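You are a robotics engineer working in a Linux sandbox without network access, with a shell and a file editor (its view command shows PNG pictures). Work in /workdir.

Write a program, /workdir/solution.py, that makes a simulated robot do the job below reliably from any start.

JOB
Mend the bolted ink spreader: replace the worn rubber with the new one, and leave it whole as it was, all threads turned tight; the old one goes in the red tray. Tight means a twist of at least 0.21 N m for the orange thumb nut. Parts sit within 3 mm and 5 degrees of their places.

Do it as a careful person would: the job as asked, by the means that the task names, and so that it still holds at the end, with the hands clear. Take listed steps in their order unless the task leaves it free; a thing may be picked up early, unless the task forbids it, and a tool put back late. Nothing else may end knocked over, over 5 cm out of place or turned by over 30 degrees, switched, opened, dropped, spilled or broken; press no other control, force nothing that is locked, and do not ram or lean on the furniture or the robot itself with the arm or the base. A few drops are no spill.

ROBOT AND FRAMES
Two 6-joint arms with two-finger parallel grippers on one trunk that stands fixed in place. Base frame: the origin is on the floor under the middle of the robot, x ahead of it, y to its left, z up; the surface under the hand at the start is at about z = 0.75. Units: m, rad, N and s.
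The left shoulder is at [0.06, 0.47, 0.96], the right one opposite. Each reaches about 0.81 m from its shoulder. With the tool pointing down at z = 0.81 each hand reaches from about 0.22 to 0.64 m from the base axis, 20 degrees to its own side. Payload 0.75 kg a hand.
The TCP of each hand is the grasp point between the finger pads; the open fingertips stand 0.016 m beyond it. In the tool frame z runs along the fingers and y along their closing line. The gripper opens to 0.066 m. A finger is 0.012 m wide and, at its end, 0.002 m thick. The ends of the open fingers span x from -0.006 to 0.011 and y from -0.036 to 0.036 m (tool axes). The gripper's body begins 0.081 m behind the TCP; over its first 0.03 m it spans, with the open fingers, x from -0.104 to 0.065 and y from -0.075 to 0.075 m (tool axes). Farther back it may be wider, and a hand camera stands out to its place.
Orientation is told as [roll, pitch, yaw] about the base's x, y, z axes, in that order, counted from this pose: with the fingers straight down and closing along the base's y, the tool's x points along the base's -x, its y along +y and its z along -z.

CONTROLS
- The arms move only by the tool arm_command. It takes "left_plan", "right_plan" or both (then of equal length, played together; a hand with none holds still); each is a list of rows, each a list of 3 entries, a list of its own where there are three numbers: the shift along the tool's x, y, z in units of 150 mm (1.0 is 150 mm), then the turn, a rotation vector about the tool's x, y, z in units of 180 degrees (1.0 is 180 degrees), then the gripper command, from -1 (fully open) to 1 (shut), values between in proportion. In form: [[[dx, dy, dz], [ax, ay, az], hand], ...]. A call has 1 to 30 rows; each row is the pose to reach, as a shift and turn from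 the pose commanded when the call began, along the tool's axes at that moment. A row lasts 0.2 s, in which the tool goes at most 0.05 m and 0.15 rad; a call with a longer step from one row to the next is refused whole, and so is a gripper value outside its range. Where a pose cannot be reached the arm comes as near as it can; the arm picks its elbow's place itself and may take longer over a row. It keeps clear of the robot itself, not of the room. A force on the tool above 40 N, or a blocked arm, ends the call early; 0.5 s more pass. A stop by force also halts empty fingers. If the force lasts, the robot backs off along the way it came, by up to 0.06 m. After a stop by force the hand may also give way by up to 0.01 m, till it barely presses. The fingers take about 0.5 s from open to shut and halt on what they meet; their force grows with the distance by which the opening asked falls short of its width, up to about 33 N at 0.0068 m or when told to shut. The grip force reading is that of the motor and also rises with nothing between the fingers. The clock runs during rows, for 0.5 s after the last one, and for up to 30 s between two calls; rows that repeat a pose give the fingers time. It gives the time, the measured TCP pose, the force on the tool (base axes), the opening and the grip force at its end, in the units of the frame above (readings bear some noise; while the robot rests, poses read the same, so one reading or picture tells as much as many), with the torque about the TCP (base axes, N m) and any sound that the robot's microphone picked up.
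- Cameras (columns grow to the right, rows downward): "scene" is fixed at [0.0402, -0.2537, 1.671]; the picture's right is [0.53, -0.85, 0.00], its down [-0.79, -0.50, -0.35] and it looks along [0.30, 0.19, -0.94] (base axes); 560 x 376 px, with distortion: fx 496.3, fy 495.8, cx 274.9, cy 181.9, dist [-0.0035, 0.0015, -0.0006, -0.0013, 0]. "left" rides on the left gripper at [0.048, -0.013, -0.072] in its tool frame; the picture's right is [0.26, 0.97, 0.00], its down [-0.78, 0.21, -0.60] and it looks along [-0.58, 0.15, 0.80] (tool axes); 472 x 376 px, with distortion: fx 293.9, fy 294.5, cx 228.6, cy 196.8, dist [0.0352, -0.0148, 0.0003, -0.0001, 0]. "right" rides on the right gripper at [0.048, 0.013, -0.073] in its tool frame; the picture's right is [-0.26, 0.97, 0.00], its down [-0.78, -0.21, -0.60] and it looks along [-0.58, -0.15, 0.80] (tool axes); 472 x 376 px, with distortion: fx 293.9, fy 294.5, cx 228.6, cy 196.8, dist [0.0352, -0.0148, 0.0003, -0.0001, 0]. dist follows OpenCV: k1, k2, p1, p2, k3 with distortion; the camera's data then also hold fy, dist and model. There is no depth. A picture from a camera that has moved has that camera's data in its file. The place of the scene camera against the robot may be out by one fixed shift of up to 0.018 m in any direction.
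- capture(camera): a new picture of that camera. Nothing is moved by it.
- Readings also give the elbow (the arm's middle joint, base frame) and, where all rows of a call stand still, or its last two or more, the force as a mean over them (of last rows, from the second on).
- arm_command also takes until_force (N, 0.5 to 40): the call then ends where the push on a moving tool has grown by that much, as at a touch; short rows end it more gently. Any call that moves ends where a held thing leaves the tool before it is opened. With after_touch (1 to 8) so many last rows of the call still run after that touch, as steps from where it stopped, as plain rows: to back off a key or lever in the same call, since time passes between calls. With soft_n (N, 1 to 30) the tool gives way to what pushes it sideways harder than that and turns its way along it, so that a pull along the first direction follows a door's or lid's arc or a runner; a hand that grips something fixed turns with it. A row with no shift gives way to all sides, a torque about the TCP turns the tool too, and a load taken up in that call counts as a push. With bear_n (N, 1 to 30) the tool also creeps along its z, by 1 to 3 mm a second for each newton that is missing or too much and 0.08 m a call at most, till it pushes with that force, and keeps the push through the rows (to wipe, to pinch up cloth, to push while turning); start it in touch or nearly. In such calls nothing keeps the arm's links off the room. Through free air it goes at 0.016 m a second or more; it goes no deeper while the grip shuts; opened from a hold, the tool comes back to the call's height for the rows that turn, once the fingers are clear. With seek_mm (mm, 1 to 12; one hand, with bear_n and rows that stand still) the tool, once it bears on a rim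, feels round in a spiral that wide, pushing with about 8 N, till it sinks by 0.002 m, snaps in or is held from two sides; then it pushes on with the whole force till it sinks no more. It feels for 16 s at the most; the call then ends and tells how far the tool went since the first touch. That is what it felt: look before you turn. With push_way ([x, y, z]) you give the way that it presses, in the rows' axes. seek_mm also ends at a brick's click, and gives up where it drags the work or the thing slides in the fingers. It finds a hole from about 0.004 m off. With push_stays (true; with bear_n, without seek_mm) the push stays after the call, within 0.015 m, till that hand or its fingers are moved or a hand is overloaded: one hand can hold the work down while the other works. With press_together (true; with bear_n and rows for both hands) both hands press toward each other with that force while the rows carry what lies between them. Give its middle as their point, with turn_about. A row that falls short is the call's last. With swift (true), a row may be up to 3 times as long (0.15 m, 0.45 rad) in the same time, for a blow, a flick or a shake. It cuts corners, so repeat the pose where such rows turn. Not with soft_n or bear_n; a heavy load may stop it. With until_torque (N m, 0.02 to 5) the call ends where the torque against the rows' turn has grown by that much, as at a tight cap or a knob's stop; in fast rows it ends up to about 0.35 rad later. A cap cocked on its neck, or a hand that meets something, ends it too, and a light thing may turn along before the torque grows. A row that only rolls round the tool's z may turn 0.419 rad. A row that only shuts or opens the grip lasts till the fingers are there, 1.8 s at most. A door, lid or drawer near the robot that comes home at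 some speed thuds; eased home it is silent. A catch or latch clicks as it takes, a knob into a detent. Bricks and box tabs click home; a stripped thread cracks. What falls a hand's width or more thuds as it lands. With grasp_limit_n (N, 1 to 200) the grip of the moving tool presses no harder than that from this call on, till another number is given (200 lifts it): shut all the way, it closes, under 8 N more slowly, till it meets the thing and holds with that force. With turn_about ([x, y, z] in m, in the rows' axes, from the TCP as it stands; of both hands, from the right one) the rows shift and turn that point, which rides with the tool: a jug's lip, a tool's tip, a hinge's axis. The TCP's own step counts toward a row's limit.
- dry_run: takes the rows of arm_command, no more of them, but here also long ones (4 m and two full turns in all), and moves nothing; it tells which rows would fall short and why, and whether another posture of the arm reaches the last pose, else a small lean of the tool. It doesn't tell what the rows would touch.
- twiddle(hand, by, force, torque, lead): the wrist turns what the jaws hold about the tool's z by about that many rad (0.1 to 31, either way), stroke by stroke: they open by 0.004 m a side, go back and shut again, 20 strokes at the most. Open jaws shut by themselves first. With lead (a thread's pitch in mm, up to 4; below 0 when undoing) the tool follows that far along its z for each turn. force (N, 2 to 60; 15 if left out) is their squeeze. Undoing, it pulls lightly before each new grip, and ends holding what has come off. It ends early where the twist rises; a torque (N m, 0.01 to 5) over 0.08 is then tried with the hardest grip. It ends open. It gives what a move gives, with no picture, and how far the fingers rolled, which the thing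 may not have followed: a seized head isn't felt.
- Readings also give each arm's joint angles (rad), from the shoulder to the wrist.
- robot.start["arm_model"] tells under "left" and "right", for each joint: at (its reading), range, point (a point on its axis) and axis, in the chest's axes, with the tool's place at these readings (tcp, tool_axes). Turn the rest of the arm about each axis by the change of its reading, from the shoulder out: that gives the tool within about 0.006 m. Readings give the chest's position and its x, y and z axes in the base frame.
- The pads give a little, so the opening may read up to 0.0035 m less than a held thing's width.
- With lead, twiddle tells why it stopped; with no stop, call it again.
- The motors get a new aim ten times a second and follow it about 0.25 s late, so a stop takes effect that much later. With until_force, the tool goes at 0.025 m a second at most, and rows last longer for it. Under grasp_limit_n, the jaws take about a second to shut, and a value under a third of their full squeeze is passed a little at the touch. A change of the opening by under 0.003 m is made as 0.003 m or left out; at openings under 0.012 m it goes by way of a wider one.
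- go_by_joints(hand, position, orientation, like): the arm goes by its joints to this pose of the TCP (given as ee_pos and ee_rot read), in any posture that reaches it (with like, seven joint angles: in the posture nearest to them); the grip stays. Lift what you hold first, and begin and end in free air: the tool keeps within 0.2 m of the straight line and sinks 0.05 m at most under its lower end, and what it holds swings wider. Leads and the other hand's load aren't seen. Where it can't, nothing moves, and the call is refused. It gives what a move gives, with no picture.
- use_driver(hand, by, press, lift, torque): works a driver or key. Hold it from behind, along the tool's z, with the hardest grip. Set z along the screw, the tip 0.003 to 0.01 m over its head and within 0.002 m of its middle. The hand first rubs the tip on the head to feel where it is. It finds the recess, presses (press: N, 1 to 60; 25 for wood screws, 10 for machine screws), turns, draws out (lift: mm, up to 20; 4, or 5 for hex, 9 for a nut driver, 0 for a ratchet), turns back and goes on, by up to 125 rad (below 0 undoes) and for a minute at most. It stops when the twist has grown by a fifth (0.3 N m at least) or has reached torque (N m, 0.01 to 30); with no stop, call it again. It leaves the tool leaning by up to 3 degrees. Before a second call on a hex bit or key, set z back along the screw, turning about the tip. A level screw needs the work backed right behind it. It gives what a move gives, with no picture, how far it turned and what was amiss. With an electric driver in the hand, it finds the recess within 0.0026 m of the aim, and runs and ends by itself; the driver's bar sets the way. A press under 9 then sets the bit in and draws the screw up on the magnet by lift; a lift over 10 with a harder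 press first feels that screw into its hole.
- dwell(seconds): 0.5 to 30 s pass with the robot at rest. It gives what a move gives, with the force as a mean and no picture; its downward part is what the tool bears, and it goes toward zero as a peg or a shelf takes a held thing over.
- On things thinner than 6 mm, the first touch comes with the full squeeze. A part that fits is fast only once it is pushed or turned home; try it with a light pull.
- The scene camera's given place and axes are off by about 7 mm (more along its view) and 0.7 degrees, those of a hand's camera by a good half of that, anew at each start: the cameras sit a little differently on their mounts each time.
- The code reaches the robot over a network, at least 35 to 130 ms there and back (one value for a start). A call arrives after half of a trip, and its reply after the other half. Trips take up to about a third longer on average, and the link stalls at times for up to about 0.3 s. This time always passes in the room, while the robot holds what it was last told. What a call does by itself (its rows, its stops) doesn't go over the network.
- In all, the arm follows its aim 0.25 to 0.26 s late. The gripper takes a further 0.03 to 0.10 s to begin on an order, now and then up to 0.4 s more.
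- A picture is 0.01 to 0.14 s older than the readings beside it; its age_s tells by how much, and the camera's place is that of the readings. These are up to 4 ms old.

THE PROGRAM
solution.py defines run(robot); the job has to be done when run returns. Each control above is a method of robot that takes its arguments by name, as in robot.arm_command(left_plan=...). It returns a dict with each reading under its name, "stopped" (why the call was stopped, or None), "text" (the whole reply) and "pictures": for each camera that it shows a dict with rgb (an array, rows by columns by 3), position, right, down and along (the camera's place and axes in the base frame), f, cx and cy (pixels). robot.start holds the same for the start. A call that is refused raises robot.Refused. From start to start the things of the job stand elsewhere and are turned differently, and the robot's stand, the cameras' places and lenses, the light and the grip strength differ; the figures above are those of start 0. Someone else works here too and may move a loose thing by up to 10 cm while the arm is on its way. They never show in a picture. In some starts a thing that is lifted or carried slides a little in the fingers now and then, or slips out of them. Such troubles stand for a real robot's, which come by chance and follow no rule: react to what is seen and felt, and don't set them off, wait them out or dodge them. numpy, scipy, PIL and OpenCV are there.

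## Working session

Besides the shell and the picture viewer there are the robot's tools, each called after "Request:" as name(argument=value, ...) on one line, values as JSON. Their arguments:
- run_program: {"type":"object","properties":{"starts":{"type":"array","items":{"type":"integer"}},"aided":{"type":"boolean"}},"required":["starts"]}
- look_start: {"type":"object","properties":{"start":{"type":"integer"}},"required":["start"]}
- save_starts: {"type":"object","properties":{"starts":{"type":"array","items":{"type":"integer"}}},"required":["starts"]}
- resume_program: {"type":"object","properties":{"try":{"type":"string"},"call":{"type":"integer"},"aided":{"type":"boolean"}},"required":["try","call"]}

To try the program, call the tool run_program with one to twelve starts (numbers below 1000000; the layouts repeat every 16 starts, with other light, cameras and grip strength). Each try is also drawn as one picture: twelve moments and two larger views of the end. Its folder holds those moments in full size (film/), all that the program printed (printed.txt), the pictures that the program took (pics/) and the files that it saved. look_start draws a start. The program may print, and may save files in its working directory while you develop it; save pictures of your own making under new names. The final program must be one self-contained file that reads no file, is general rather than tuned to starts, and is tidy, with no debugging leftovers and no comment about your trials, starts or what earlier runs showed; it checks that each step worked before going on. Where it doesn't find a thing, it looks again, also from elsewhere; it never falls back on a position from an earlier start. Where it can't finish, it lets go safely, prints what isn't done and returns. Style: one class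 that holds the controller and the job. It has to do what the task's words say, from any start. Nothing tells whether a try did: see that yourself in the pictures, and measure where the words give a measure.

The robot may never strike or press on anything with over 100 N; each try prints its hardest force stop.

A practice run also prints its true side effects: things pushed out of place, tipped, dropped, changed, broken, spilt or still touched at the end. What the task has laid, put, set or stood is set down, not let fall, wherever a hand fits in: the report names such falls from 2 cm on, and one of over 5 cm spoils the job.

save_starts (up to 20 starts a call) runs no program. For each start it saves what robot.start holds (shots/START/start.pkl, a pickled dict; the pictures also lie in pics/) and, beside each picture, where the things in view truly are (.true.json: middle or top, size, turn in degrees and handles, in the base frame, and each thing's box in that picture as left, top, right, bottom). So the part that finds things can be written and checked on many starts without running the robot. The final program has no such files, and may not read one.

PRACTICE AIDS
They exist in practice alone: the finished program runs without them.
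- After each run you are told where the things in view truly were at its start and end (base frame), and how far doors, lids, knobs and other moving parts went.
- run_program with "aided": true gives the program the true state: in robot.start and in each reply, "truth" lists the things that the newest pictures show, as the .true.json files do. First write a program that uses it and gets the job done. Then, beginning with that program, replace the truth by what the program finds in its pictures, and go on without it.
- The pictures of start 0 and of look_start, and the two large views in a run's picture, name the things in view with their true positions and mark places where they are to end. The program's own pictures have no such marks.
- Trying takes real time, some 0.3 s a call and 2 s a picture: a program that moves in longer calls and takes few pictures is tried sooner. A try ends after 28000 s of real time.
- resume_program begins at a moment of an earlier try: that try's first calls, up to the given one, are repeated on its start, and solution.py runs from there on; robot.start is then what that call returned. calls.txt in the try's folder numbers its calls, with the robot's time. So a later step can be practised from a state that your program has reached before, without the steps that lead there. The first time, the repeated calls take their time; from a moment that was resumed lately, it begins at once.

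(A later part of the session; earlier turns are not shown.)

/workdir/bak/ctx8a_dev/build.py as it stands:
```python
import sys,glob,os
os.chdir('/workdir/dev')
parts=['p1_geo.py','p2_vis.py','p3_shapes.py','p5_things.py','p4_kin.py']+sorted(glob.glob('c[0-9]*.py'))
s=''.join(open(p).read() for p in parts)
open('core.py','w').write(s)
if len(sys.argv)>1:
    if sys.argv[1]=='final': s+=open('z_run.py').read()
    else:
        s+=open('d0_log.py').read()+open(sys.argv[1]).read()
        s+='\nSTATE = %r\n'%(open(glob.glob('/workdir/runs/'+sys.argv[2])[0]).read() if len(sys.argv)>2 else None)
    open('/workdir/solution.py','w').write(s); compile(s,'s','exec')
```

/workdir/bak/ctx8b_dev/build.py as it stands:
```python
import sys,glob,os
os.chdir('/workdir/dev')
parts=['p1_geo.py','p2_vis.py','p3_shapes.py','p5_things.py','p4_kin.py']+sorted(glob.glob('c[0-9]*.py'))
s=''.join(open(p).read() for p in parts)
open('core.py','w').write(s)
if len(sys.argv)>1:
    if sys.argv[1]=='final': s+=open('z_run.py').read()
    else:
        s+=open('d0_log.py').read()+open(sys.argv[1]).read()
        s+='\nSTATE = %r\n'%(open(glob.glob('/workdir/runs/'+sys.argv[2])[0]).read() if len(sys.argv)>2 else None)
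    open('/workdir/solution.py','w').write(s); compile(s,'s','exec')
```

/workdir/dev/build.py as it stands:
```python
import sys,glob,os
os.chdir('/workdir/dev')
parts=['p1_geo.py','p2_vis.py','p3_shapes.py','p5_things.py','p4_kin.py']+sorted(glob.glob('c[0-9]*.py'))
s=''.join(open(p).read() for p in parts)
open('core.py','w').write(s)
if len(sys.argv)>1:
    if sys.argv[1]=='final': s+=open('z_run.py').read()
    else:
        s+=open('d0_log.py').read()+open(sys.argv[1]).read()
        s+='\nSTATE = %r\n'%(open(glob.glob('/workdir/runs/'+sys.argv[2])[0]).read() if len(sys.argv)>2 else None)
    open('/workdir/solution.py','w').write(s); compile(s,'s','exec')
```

```bash
cd /workdir/dev; ls; python3 build.py final; wc /workdir/solution.py; awk 'length>120' /workdir/solution.py | wc -l; ls /workdir/runs | tail -5
```

```text
ba.py
base.py
build.py
c1_arm.py
c2_look.py
c3_hand.py
c4_job.py
core.py
d0_log.py
dv.py
e1.py
e10.py
e11.py
e12.py
e13.py
e14.py
e2.py
e20.py
e21.py
e22.py
e23.py
e24.py
e25.py
e3.py
e4.py
e5.py
e6.py
e7.py
e8.py
e9.py
ed.py
fit0.py
fits3.pkl
kin.py
mounts3.pkl
moves.pkl
p1_geo.py
p2_vis.py
p3_shapes.py
p4_kin.py
p5_things.py
play.py
plot.py
sh.py
steps.pkl
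t1.py
t10.py
t11.py
t12.py
t13.py
t14.py
t15.py
t16.py
t17.py
t18.py
t19.py
t2.py
t20.py
t21.py
t22.py
t23.py
t24.py
t25.py
t26.py
t27.py
t28.py
t29.py
t3.py
t30.py
t31.py
t32.py
t33.py
t34.py
t35.py
t36.py
t37.py
t38.py
t39.py
t4.py
t40.py
t41.py
t42.py
t43.py
t44.py
t45.py
t46.py
t47.py
t5.py
t6.py
t6b.py
t7.py
t8.py
t9.py
tools.py
traydata.pkl
z_run.py
 1452  8924 72448 /workdir/solution.py
0
029_start118
029_start119
030_start114
031_start114
032_start117
```

```bash
cd /workdir; sed -n 1,520p solution.py
```

```text
"""Mend the bolted ink spreader: nut off, bar off, worn rubber to the red tray, new rubber on, bar on, nut tight.

Things are found by laying their edges on the cameras' pictures. Each arm's model is first fitted to views of the
spreader, every part is measured in the hand that holds it, and every step is checked and begun anew after a mishap.
"""
from types import SimpleNamespace

import cv2
import numpy as np
from scipy.optimize import least_squares
from scipy.spatial.transform import Rotation

MM = 0.001


# ---------------------------------------------------------------- geometry

def turn(vector):
    """Rotation matrix of a rotation vector."""
    return cv2.Rodrigues(np.array(vector, float))[0]


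def turn_vector(matrix):
    """Rotation vector of a rotation matrix."""
    return Rotation.from_matrix(matrix).as_rotvec()


def pose(axes, place=(0, 0, 0)):
    result = np.eye(4)
    result[:3, :3] = axes
    result[:3, 3] = place
    return result


def shift(x=0.0, y=0.0, z=0.0):
    return pose(np.eye(3), (x, y, z))


def spin(x=0.0, y=0.0, z=0.0):
    return pose(turn((x, y, z)))


def inverse(frame):
    return pose(frame[:3, :3].T, -frame[:3, :3].T @ frame[:3, 3])


def carry(frame, points):
    return np.asarray(points, float) @ frame[:3, :3].T + frame[:3, 3]


def gap(start, end):
    """Shift and turn from one pose to another, along the axes of the first."""
    step = inverse(start) @ end
    return np.r_[step[:3, 3], turn_vector(step[:3, :3])]


def nudged(frame, step):
    return frame @ pose(turn(step[3:]), step[:3])


def unit(vectors):
    vectors = np.asarray(vectors, float)
    return vectors / np.maximum(np.linalg.norm(vectors, axis=-1, keepdims=True), 1e-12)


def length(vector):
    return float(np.linalg.norm(vector))


def heading(frame):
    """Direction of a frame's x axis, seen from above."""
    return float(np.arctan2(frame[1, 0], frame[0, 0]))


# ---------------------------------------------------------------- pictures

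def shading(rgb):
    """A picture's smoothed colours, their gradients and the level of brightness."""
    smooth = cv2.GaussianBlur(rgb, (0, 0), 0.8)
    return dict(smooth=smooth,
                slope_u=cv2.Sobel(smooth, cv2.CV_32F, 1, 0, scale=0.125),
                slope_v=cv2.Sobel(smooth, cv2.CV_32F, 0, 1, scale=0.125),
                level=cv2.GaussianBlur(rgb.mean(2), (0, 0), 2.0) + 0.25 * float(rgb.mean()))


def make_view(picture):
    """A picture with its lens and its given place."""
    rgb = np.asarray(picture["rgb"], np.float32)[..., :3]
    axes = np.array([picture["right"], picture["down"], picture["along"]], float).T
    return SimpleNamespace(
        **shading(rgb),
        focal=np.array([picture["f"], picture.get("fy", picture["f"])], float),
        middle=np.array([picture["cx"], picture["cy"]], float),
        dist=np.array(picture.get("dist", np.zeros(5)), float),
        size=np.array(rgb.shape[1::-1]),
        camera=pose(Rotation.from_matrix(axes).as_matrix(), picture["position"]),
        covered=np.zeros(rgb.shape[:2], np.uint8), joints=None)


def project(view, points):
    """Pixels of points that are given in the camera's frame."""
    flat = points[..., :2] / np.maximum(points[..., 2:], 3 * MM)
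    x, y = flat[..., 0], flat[..., 1]
    k1, k2, p1, p2, k3 = view.dist[:5]
    rr = np.minimum(x * x + y * y, 1.5)
    radial = 1 + rr * (k1 + rr * (k2 + rr * k3))
    bent = np.stack([x * radial + 2 * p1 * x * y + p2 * (rr + 2 * x * x),
                     y * radial + 2 * p2 * x * y + p1 * (rr + 2 * y * y)], -1)
    return bent * view.focal + view.middle


def in_open_view(view, pixels, border=3):
    """Which pixels lie in the picture and are not covered by the hand or what it holds."""
    inside = ((pixels >= border) & (pixels <= view.size - 1 - border)).all(-1)
    index = np.clip(np.rint(pixels).astype(int), 0, view.size - 1)
    return inside & (view.covered[index[..., 1], index[..., 0]] == 0)


def cover(view, points, margin=3):
    """Mark a convex body, given by points in the camera's frame, as blocking the view."""
    pixels = np.rint(np.clip(project(view, points), -3e4, 3e4)).astype(np.int32)
    hull = cv2.convexHull(pixels)
    cv2.fillConvexPoly(view.covered, hull, 1)
    cv2.polylines(view.covered, [hull], True, 1, 2 * margin)


def sample(image, pixels):
    pixels = np.asarray(pixels, np.float32)
    return cv2.remap(image, pixels[..., 0], pixels[..., 1], cv2.INTER_CUBIC, borderMode=cv2.BORDER_REPLICATE)


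def blocked(points, eye, boxes):
    """Which points are hidden from the eye by one of the boxes (x0, x1, y0, y1, z0, z1)."""
    way = eye - points
    way[np.abs(way) < 1e-9] = 1e-9
    hidden = np.zeros(len(points), bool)
    for box in boxes:
        first = (box[0::2] + 0.2 * MM - points) / way
        second = (box[1::2] - 0.2 * MM - points) / way
        enter, leave = np.minimum(first, second).max(1), np.maximum(first, second).min(1)
        hidden |= (enter < leave) & (leave > 0) & (enter < 1)
    return hidden


def outline(view, shape, place):
    """A shape's unhidden edge points at a place in the camera's frame: points, pixels, normals."""
    eye = inverse(place)[:3, 3]
    edges = np.vstack([shape.edges] + [flanks(post, eye) for post in shape.posts])
    edges = skirt(edges, eye) if shape.plain else edges[~blocked(edges[:, :3], eye, shape.boxes)]
    pixels = project(view, carry(place, edges[:, :3]))
    along = unit(project(view, carry(place, edges[:, :3] + 0.1 * MM * edges[:, 3:6])) - pixels)
    return edges, pixels, np.c_[-along[:, 1], along[:, 0]]


def edge_peaks(view, pixels, normals, reach):
    """Offsets along each normal, and how clear an edge lies at each of them (0 to 1)."""
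    offsets = np.arange(-reach - 1, reach + 1.01, 0.5)
    along = np.c_[normals[:, 1], -normals[:, 0]]
    spots = pixels[:, None] + offsets[None, :, None] * normals[:, None]
    slope_u, slope_v = (sum(sample(image, spots + side * along[:, None]) for side in (-1.2, 0, 1.2)) / 3
                        for image in (view.slope_u, view.slope_v))
    across = np.linalg.norm(slope_u * normals[:, 0, None, None] + slope_v * normals[:, 1, None, None], axis=2)
    skew = np.linalg.norm(slope_u * along[:, 0, None, None] + slope_v * along[:, 1, None, None], axis=2)
    before, here, after = across[:, :-2], across[:, 1:-1], across[:, 2:]
    clear = (across - 1.5 * skew)[:, 1:-1] / sample(view.level, spots[:, 1:-1])
    clear = np.clip((clear - 0.012) / 0.05, 0, 1) ** 0.5 * ((here > before) & (here >= after))
    fine = 0.25 * (after - before) / np.maximum(2 * here - before - after, 1e-6)
    return offsets[1:-1] + np.clip(fine, -0.25, 0.25), clear


def refine(view, shape, place, expected, firmness, reaches=(6, 4, 3, 2, 1.5)):
    """Lay a shape's edges on the picture's; `firmness` weighs the pull toward the expected place.

    The fit's `match` is the part of the edges in open view that was found, its `share` the part of them all.
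    """
    for reach in reaches:
        edges, pixels, normals = outline(view, shape, place)
        seen, total = in_open_view(view, pixels), edges[:, 6].sum()
        if seen.sum() < 12:
            return SimpleNamespace(place=place, match=0.0, count=0.0, share=0.0, firmness=firmness)
        edges, pixels, normals = edges[seen], pixels[seen], normals[seen]
        offsets, clear = edge_peaks(view, pixels, normals, reach)
        effect = np.stack([((project(view, carry(nudged(place, 1e-5 * axis), edges[:, :3])) - pixels)
                            * normals).sum(1) / 1e-5 for axis in np.eye(6)], 1)
        away, step, rows = gap(expected, place), np.zeros(6), np.arange(len(edges))
        for spread in np.array([0.7, 0.5, 0.35, 0.3]) * reach:
            miss = offsets - (effect @ step)[:, None]
            liking = clear * np.exp(-0.5 * (miss / spread) ** 2)
            best = liking.argmax(1)
            weight = liking[rows, best] * edges[:, 6]
            known = effect.T @ (effect * weight[:, None]) / (0.6 + 0.15 * reach) ** 2
            pull = effect.T @ (weight * offsets[rows, best]) / (0.6 + 0.15 * reach) ** 2
            step = np.linalg.solve(known + firmness, pull - firmness @ away)
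        place = nudged(place, step)
    hits = (clear * np.exp(-0.5 * (miss / 0.8) ** 2)).max(1) * edges[:, 6]
    return SimpleNamespace(place=place, match=hits.sum() / edges[:, 6].sum(), count=hits.sum(),
                           share=hits.sum() / total, firmness=known + firmness)


def edge_maps(view):
    """Half-size maps of how clear an edge is, for each of twelve directions of its normal."""
    maps = []
    for angle in np.arange(12) * np.pi / 12:
        c, s = np.float32(np.cos(angle)), np.float32(np.sin(angle))
        across = np.linalg.norm(view.slope_u * c + view.slope_v * s, axis=2)
        skew = np.linalg.norm(view.slope_v * c - view.slope_u * s, axis=2)
        clear = np.clip(((across - 1.5 * skew) / view.level - 0.012) / 0.06, 0, 1)
        maps.append(cv2.GaussianBlur(cv2.dilate(clear, np.ones((3, 3))), (0, 0), 1.2) - 0.25)
    return maps


def tinted(rgb, tint):
    """Which pixels have a tint: hue and its leeway in degrees, least and most saturation.

    Where bright light clips the red, a warm hue may show more than twice as far toward yellow.
    """
    hsv = cv2.cvtColor(np.clip(rgb, 0, 255) / np.float32(255), cv2.COLOR_RGB2HSV)
    hue, leeway, least, most = tint
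    off = (hsv[..., 0] - hue + 180) % 360 - 180
    yellowing = np.where(rgb[..., 0] > 245, 1.2 * hue, 0)
    return (off >= -leeway) & (off <= leeway + yellowing) & (hsv[..., 1] >= least) & (hsv[..., 1] <= most)


def silhouettes(view, tint):
    """A view in which nothing is left but the silhouettes of what has a tint."""
    colour = cv2.cvtColor(np.float32([[[tint[0] % 360, 0.8, 200]]]), cv2.COLOR_HSV2RGB)
    rgb = np.where(tinted(view.smooth, tint)[..., None], colour, np.float32(90))
    return SimpleNamespace(**{**vars(view), **shading(rgb)})


def search(view, shape, guesses, span, keep):
    """Slide each guessed place over the picture by up to `span` pixels; the best few that differ."""
    half = int(span) // 2 + 1
    maps = np.array(edge_maps(view) + [tinted(view.smooth, shape.tint) - np.float32(0.5)]) * (view.covered == 0)
    maps = np.pad(maps[:, ::2, ::2], ((0, 0), (2 * half, 2 * half), (2 * half, 2 * half)))
    found = []
    for place in guesses:
        edges, pixels, normals = outline(view, shape, place)
        layers = np.rint(np.arctan2(normals[:, 1], normals[:, 0]) * 12 / np.pi).astype(int) % 12
        layers = np.r_[layers, np.full(len(shape.spots), 12)]
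        weights = np.r_[edges[:, 6], np.full(len(shape.spots), 2.0)].astype(np.float32)
        corners = np.rint(np.vstack([pixels, project(view, carry(place, shape.spots))]) / 2).astype(int) + half
        near = ((corners >= 0) & (corners < np.array(maps.shape[:0:-1]) - 2 * half)).all(1)
        score = np.zeros((2 * half + 1, 2 * half + 1), np.float32)
        for weight, layer, (column, row) in zip(weights[near], layers[near], corners[near]):
            score += weight * maps[layer, row:row + 2 * half + 1, column:column + 2 * half + 1]
        depth = np.median(carry(place, edges[:, :3])[:, 2])
        for _ in range(2):
            row, column = np.unravel_index(score.argmax(), score.shape)
            slide = 2 * (np.array([column, row]) - half) / view.focal * depth
            found.append((score[row, column], shift(*slide) @ place))
            score[max(row - 3, 0):row + 4, max(column - 3, 0):column + 4] = -1e9
    chosen = []
    for _, place in sorted(found, key=lambda item: -item[0]):
        if all(length(gap(place, other) / ([4 * MM] * 3 + [0.1] * 3)) > 1 for other in chosen):
            chosen.append(place)
        if len(chosen) == keep:
            break
    return chosen


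def firm(place, angle):
    """Firmness of a belief that holds to about this distance and angle."""
    return np.diag(1.0 / np.r_[np.broadcast_to(place, 3), np.broadcast_to(angle, 3)] ** 2)


def square_on(view, frame, reach, cell):
    """The picture redrawn square-on to a frame's xy plane, around its origin."""
    count = int(reach / cell)
    x, y = np.meshgrid(np.arange(-count, count + 1), np.arange(count, -count - 1, -1))
    points = carry(inverse(view.camera) @ frame, np.stack([x, y, 0 * x], -1) * cell)
    pixels = project(view, points)
    eye = carry(inverse(frame), view.camera[:3, 3]) / cell
    flat = make_view(dict(rgb=sample(view.smooth, pixels), position=view.camera[:3, 3], f=max(eye[2], 1.0),
                          right=frame[:3, 0], down=-frame[:3, 1], along=-frame[:3, 2],
                          cx=count + eye[0], cy=count - eye[1]))
    flat.covered = (~in_open_view(view, pixels) | (points[..., 2] < 0.02)).astype(np.uint8)
    return flat


def likely_places(view, shape, frame, doubt, keep):
    """A square-on view, and the likeliest places in it of a shape within `doubt` of a frame."""
    def range_of(limit, step):
        return np.arange(-round(limit / step), round(limit / step) + 1) * step

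    radius = shape.radius
    cell = np.clip(radius / 75, 0.6 * MM, 1.5 * MM)
    flat = square_on(view, frame @ shift(z=shape.top), max(doubt[:2]) + radius + 0.01, cell)
    place, distance = inverse(flat.camera) @ frame, length(view.camera[:3, 3] - frame[:3, 3])
    guesses = [place @ shift(z=rise) @ spin(z=yaw) @ spin(x=pitch)
               for rise in range_of(doubt[2], 4 * cell * distance / radius)
               for yaw in range_of(min(doubt[5], shape.headings / 2), min(6 * cell / radius, 0.13))
               for pitch in range_of(doubt[3], 15 * cell / radius)]
    return flat, search(flat, shape, guesses, max(doubt[:2]) / cell, keep)


def best_of(fits):
    return max((fit for fit in fits if fit), key=lambda fit: fit.count * fit.match, default=None)


def fit_near(view, shape, frame, doubt):
    """The shape's pose within `doubt` (shifts and turns along its axes) of a frame; None if it is not there."""
    doubt = np.r_[doubt[:5], max(doubt[5], 5 * MM / shape.radius)]
    least_match, least_share = (0.55, 0.15) if doubt[1] < 0.01 else (0.68, 0.3)
    least_match, least_tint = (0.8, 0.9) if shape.plain else (least_match, 0.5)
    flat, places = likely_places(view, shape, frame, doubt, 5)
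    firmness, fits = firm(doubt[:3] / 2, doubt[3:] / 2), []
    for place in places:
        place = refine(flat, shape, place, inverse(flat.camera) @ frame, firmness, (6, 4, 3)).place
        fit = refine(view, shape, inverse(view.camera) @ flat.camera @ place, inverse(view.camera) @ frame, firmness)
        spots = project(view, carry(fit.place, shape.spots))
        spots = spots[in_open_view(view, spots)]
        fit.frame, fit.joints = view.camera @ fit.place, view.joints
        fit.tint = tinted(sample(view.smooth, spots[None]), shape.tint).mean() if len(spots) else 0.0
        pinned = fit.firmness.diagonal()[:2].min() > (3.2 * MM) ** -2
        if (fit.match > least_match and fit.tint > least_tint and fit.share > least_share and pinned
                and np.all(np.abs(gap(frame, fit.frame)) < 2 * doubt)):
            fits.append(fit)
    return best_of(fits)


def fit_wide(view, shape, frame, doubt):
    """As fit_near, for a shape anywhere within 17 cm of a level frame and turned any way."""
    flat, places = likely_places(view, shape, frame, np.array([0.17, 0.17, 0, 0, 0, np.pi]), 6)
    return best_of(fit_near(view, shape, flat.camera @ place, doubt) for place in places)

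# ---------------------------------------------------------------- shapes (sizes in mm)

def line(start, end, step=3.0, weight=1.0):
    """Edge points along a straight edge: place, direction, weight."""
    start, end = np.array(start, float), np.array(end, float)
    count = max(2, int(round(length(end - start) / step)))
    places = start + ((np.arange(count) + 0.5) / count)[:, None] * (end - start)
    return np.c_[places * MM, np.tile(unit(end - start), (count, 1)), np.full(count, weight)]


def ring(x, y, z, radius, count=14, weight=1.0, lobe=0.0):
    """Edge points round a circle, which may bear eight lobes."""
    angle = np.arange(count)[:, None] * 2 * np.pi / count + [0, 1e-3]
    reach = radius + lobe * np.cos(8 * angle)
    places = np.stack([x + reach * np.cos(angle), y + reach * np.sin(angle), np.full(angle.shape, z)], -1)
    return np.c_[places[:, 0] * MM, unit(places[:, 1] - places[:, 0]), np.full(count, weight)]


def rim(x0, x1, y0, y1, z, step=3.0, weight=1.0):
    return np.vstack([line((x0, y, z), (x1, y, z), 0.67 * step, weight) for y in (y0, y1)]
                     + [line((x, y0, z), (x, y1, z), step, weight) for x in (x0, x1)])


def flanks(post, eye):
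    """The two lines that bound an upright post (x, y, radius, bottom, top) as the eye sees it."""
    x, y, radius, bottom, top = post
    dx, dy = radius * unit(eye[:2] / MM - (x, y))
    return np.vstack([line((x - side * dy, y + side * dx, bottom), (x - side * dy, y + side * dx, top), 1.5)
                      for side in (1, -1)])


def skirt(edges, eye):
    """The silhouette of a box with this rim: where the eye sees a wall from outside, it is that wall's foot."""
    outward = np.sign(edges[:, :2]) * (edges[:, 3:5] == 0)
    outside = ((eye[:2] - edges[:, :2]) * outward).sum(1) > 0
    edges[outside, 2] = 2 * MM
    return edges


def patch(xs, ys, z):
    """A grid of points on a level face."""
    return np.array([(x, y, z) for x in xs for y in ys], float)


def shape_of(edges, boxes=(), posts=(), spots=(), marks=(), tint=None, top=0, headings=2 * np.pi, plain=False):
    """A thing's looks: edges, boxes that hide them, posts, spots of one tint, and marks to keep in view.

    It is searched for over a span of headings. A plain thing is known by the silhouette of its tint alone.
    """
    edges = np.vstack(edges)
    return SimpleNamespace(edges=edges, boxes=np.array(boxes, float).reshape(-1, 6) * MM, posts=posts,
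                           spots=np.array(spots, float).reshape(-1, 3) * MM, marks=np.array(marks, float) * MM,
                           tint=tint or (0, 180, 0, 1), top=top * MM, headings=headings, plain=plain,
                           radius=np.linalg.norm(edges[:, :2], axis=1).max())


def finger_shape(width):
    """The edges of both fingertips in the tool's frame."""
    edges = []
    for side in (1, -1):
        y = width / 2 / MM
        edges += [line((8.85, side * y, 16), (-1, side * y, 16), 1.2),
                  line((-1, side * y, 16), (-17.3, side * (y + 4.5), -29), 3.0),
                  line((8.85, side * (y + 2), 16), (13.6, side * (y + 12.3), -8), 1.9)]
    return shape_of(edges)


def finger_bodies(width):
    """Points on the outside of each finger, in the tool's frame."""
    y = width / 2 / MM
    return [np.array([(x, side * (y + out), 16 - up) for up in (0, 10, 24, 45, 70)
                      for x in (-1 - 0.37 * up, 8.85 + 0.22 * up) for out in (0.08 * up, 2 + 0.45 * up)]) * MM
            for side in (1, -1)]


GREEN, OCHRE, ORANGE, RED = (125, 45, 0.18, 1), (36, 26, 0.18, 1), (20, 16, 0.3, 1), (3, 13, 0.28, 1)
STEEL = (0, 180, 0, 0.35)
PINS = (-48, 48)
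STUD_TOP = 54.5 * MM
NUT_HOME, NUT_FREE = 44 * MM, 49.3 * MM  # the nut's underside when screwed down, and when it only stands on the stud


def slab_shape(width, height, holes_at, tint, headings):
    """The bar or a rubber: 140 mm along y, with three holes at each x of `holes_at`."""
    half = width / 2
    return shape_of([rim(-half, half, -70, 70, height)]
                    + [ring(x, y, height, 3.75, weight=2) for x in holes_at for y in (0,) + PINS],
                    [(-half, half, -70, 70, 0, height)],
                    spots=patch(np.linspace(4 - half, half - 4, 4), (-62, -36, -24, -12, 12, 24, 36, 62), height),
                    marks=patch((-half, 0, half), (-70, -35, 0, 35, 70), height),
                    tint=tint, top=height, headings=headings)


def squeezed(rubber, width):
    """A rubber's shape as a grip narrows it."""
    return SimpleNamespace(**{**vars(rubber), "edges": rubber.edges * np.r_[width / 0.046, np.ones(6)]})


def nut_shape():
    return shape_of([ring(0, 0, z, 13.45, 48, lobe=0.6) for z in (4, 16)] + [ring(0, 0, 16, 3.3, weight=2)],
                    [(-x, x, -y, y, 0, 15.9) for x, y in ((12.2, 4), (4, 12.2), (9.4, 9.4))],
                    spots=patch((-8, -5, 5, 8), (-7, -2, 2, 7), 16), marks=patch((-20, 0, 20), (-20, 0, 20), 16),
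                    tint=ORANGE, top=16, headings=np.pi / 4)


def tray_shape():
    return shape_of([line((-81, y, 28), (81, y, 28), 4) for y in (-60, 60)]
                    + [line((x, -46, 28), (x, 46, 28), 4) for x in (-95, 95)],
                    spots=np.vstack([patch(np.linspace(-80, 80, 13), (-54, 54), 28),
                                     patch((-89, 89), np.linspace(-42, 42, 7), 28)]),
                    marks=np.vstack([patch((-80, -40, 0, 40, 80), (-60, 60), 28), patch((-95, 95), (-45, 0, 45), 28)]),
                    tint=RED, top=28, headings=np.pi, plain=True)


def spreader_shape(layers):
    """The handle with this many of rubber, bar and nut on it; the origin is on the table under the stud."""
    top = (25, 34, 44, 44)[layers]
    edges = [line((-14 if layers == 0 else 12, y, 25), (35, y, 25), 2) for y in (-70, 70)]
    edges += [ring(0, y, 46.3, 1.6, 10) for y in PINS]
    edges += [ring(0, 0, 54.4, 1.9, 10) if layers < 3 else ring(0, 0, 60, 3.3, weight=2)]
    edges += [rim(-34, 12, -70, 70, 34) if layers == 1 else line((-34, -70, 34), (-34, 70, 34)) if layers
              else line((-13.8, -70, 25), (-13.8, 70, 25))]
    if layers > 1:
        edges += [rim(-12, 12, -70, 70, 44)] + [ring(0, y, 44, 3.8) for y in PINS]
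        edges += [line((-34, y, 34), (-12, y, 34), 2) for y in (-70, 70)]
    boxes = [(37, 75, -69, 69, 25, 40), (-34, 12, -70, 70, 25, 34), (-12, 12, -70, 70, 34, 44),
             (-14, 14, -14, 14, 44, 59.9)]
    posts = [(0, y, 2.95, top + 1, 43) for y in PINS if layers < 2] + [(0, 0, 2.95, top + 1, 52)] * (layers < 3)
    marks = [patch((-4, 4), (-4, 4), 54), patch((-4, 4), (-4, 4), top), patch((-4, 4), PINS, 46),
             patch((-4, 4), PINS, top), patch((-12, 12, 30), (-70, 70), top)]
    spots = [patch((46, 56, 66), np.linspace(-60, 60, 8), 41), patch((25,), np.linspace(-60, 60, 8), 25)]
    return shape_of(edges, boxes[:layers + 1], posts, np.vstack(spots), np.vstack(marks), OCHRE, top, np.pi)


JIG_SOLIDS = ([(-50, 90, -100, 100, 0, 12), (-22, 84, -78, 78, 0, 24), (36, 76, -70, 70, 0, 41), (-8, 8, -8, 8, 0, 58)]
              + [(-8, 8, y - 8, y + 8, 0, 50) for y in PINS])
OFF_BENCH = [(-400, -156, -700, 700, -50, 90)]  # beyond the bench's front edge, where the robot's body may be
TRAY_SOLIDS = [(-95, 95, y, y + 10, 0, 29) for y in (-62, 52)] + [(x, x + 10, -60, 60, 0, 29) for x in (-97, 87)]


def make_thing(name, shape, size=(0, 0, 0), tips=1.5, opening=66, sway=(3, 8, 8, 250, 60, 50), solids=None):
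    """A thing of the job: its size, the fingertips' height and opening at it, and how far it may sway in them."""
    half = np.array(size) / 2
    solids = np.array(solids or [(-half[0], half[0], -half[1], half[1], 0, size[2])]) * MM
    return SimpleNamespace(name=name, shape=shape, frame=None, sure=False, width=size[0] * MM, tips=tips * MM,
                           opening=opening * MM, sway=np.array(sway) * MM, solids=solids, failed=[], rest=None,
                           most_doubt=np.inf, well_seen=0.48,
                           corners=np.vstack([patch(half[0] * np.array([-1, 1]), half[1] * np.array([-1, 1]), z)
                                              for z in (0, size[2])]) * MM)


def finger_sweep(part):
    """Points in the room that the fingers pass through as they close on a part, in the tool's frame."""
    return np.array([(x, side * y, 16 - up) for side in (1, -1) for up in (0, 8, 16, 24, 32)
                     for x in np.linspace(-1 - 0.37 * up, 8.85 + 0.22 * up, 4)
                     for y in np.linspace(part.width / 2 / MM, part.opening / 2 / MM + 3.5 + 0.45 * up, 4)]) * MM


def intrusion(points, thing):
    """How deep the deepest of the points lies in a thing; depth under its top counts threefold."""
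    local = carry(inverse(thing.frame), points)[:, None]
    depths = np.minimum(local - thing.solids[:, 0::2], thing.solids[:, 1::2] - local) * [1, 1, 3]
    return max(0.0, depths.min(2).max())


def make_goal(base, places, leeway, limit=np.inf):
    """Places on a base where a part may end, the leeway (mm and mrad) and the dearest grip allowed."""
    return SimpleNamespace(base=base, places=places, leeway=np.array(leeway) * MM, limit=limit)


def turns_of(place, count):
    """The places in which a part of this symmetry lies alike."""
    return [place @ spin(z=2 * np.pi * i / count) for i in range(count)]


# ---------------------------------------------------------------- arm model

TABLE = 0.75
DOWNWARD = pose(np.diag([-1.0, 1.0, -1.0]))                 # the tool at roll, pitch and yaw zero
BENCH = shift(0.36, 0, TABLE)                               # the middle of the bench in front of the robot
RAMP_SLACK = np.array([3.0, 4.0, 6.5, 2.5, 3.5, 2.5]) * MM  # half the dead band of each joint in a ramp, rad
STEP_SLACK = np.array([2.0, 3.0, 3.0, 1.5, 0.5, 1.5]) * MM  # the same in a single short step
REACH_SLACK = np.array([0, 21.0, 0, 0, 0, 0]) * MM          # its growth with each metre of reach


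def make_arm(start, side):
    """Kinematics and state of one arm."""
    model = start["arm_model"][side]
    used = [i for i, axis in enumerate(model["axis"]) if length(axis) > 0.5]
    chest = pose(Rotation.from_matrix(np.array(start["chest axes"]).T).as_matrix(), start["chest position"])
    return SimpleNamespace(
        side=side, used=used,
        at=np.array(model["at"])[used],
        limits=np.array(model["range"])[used],
```

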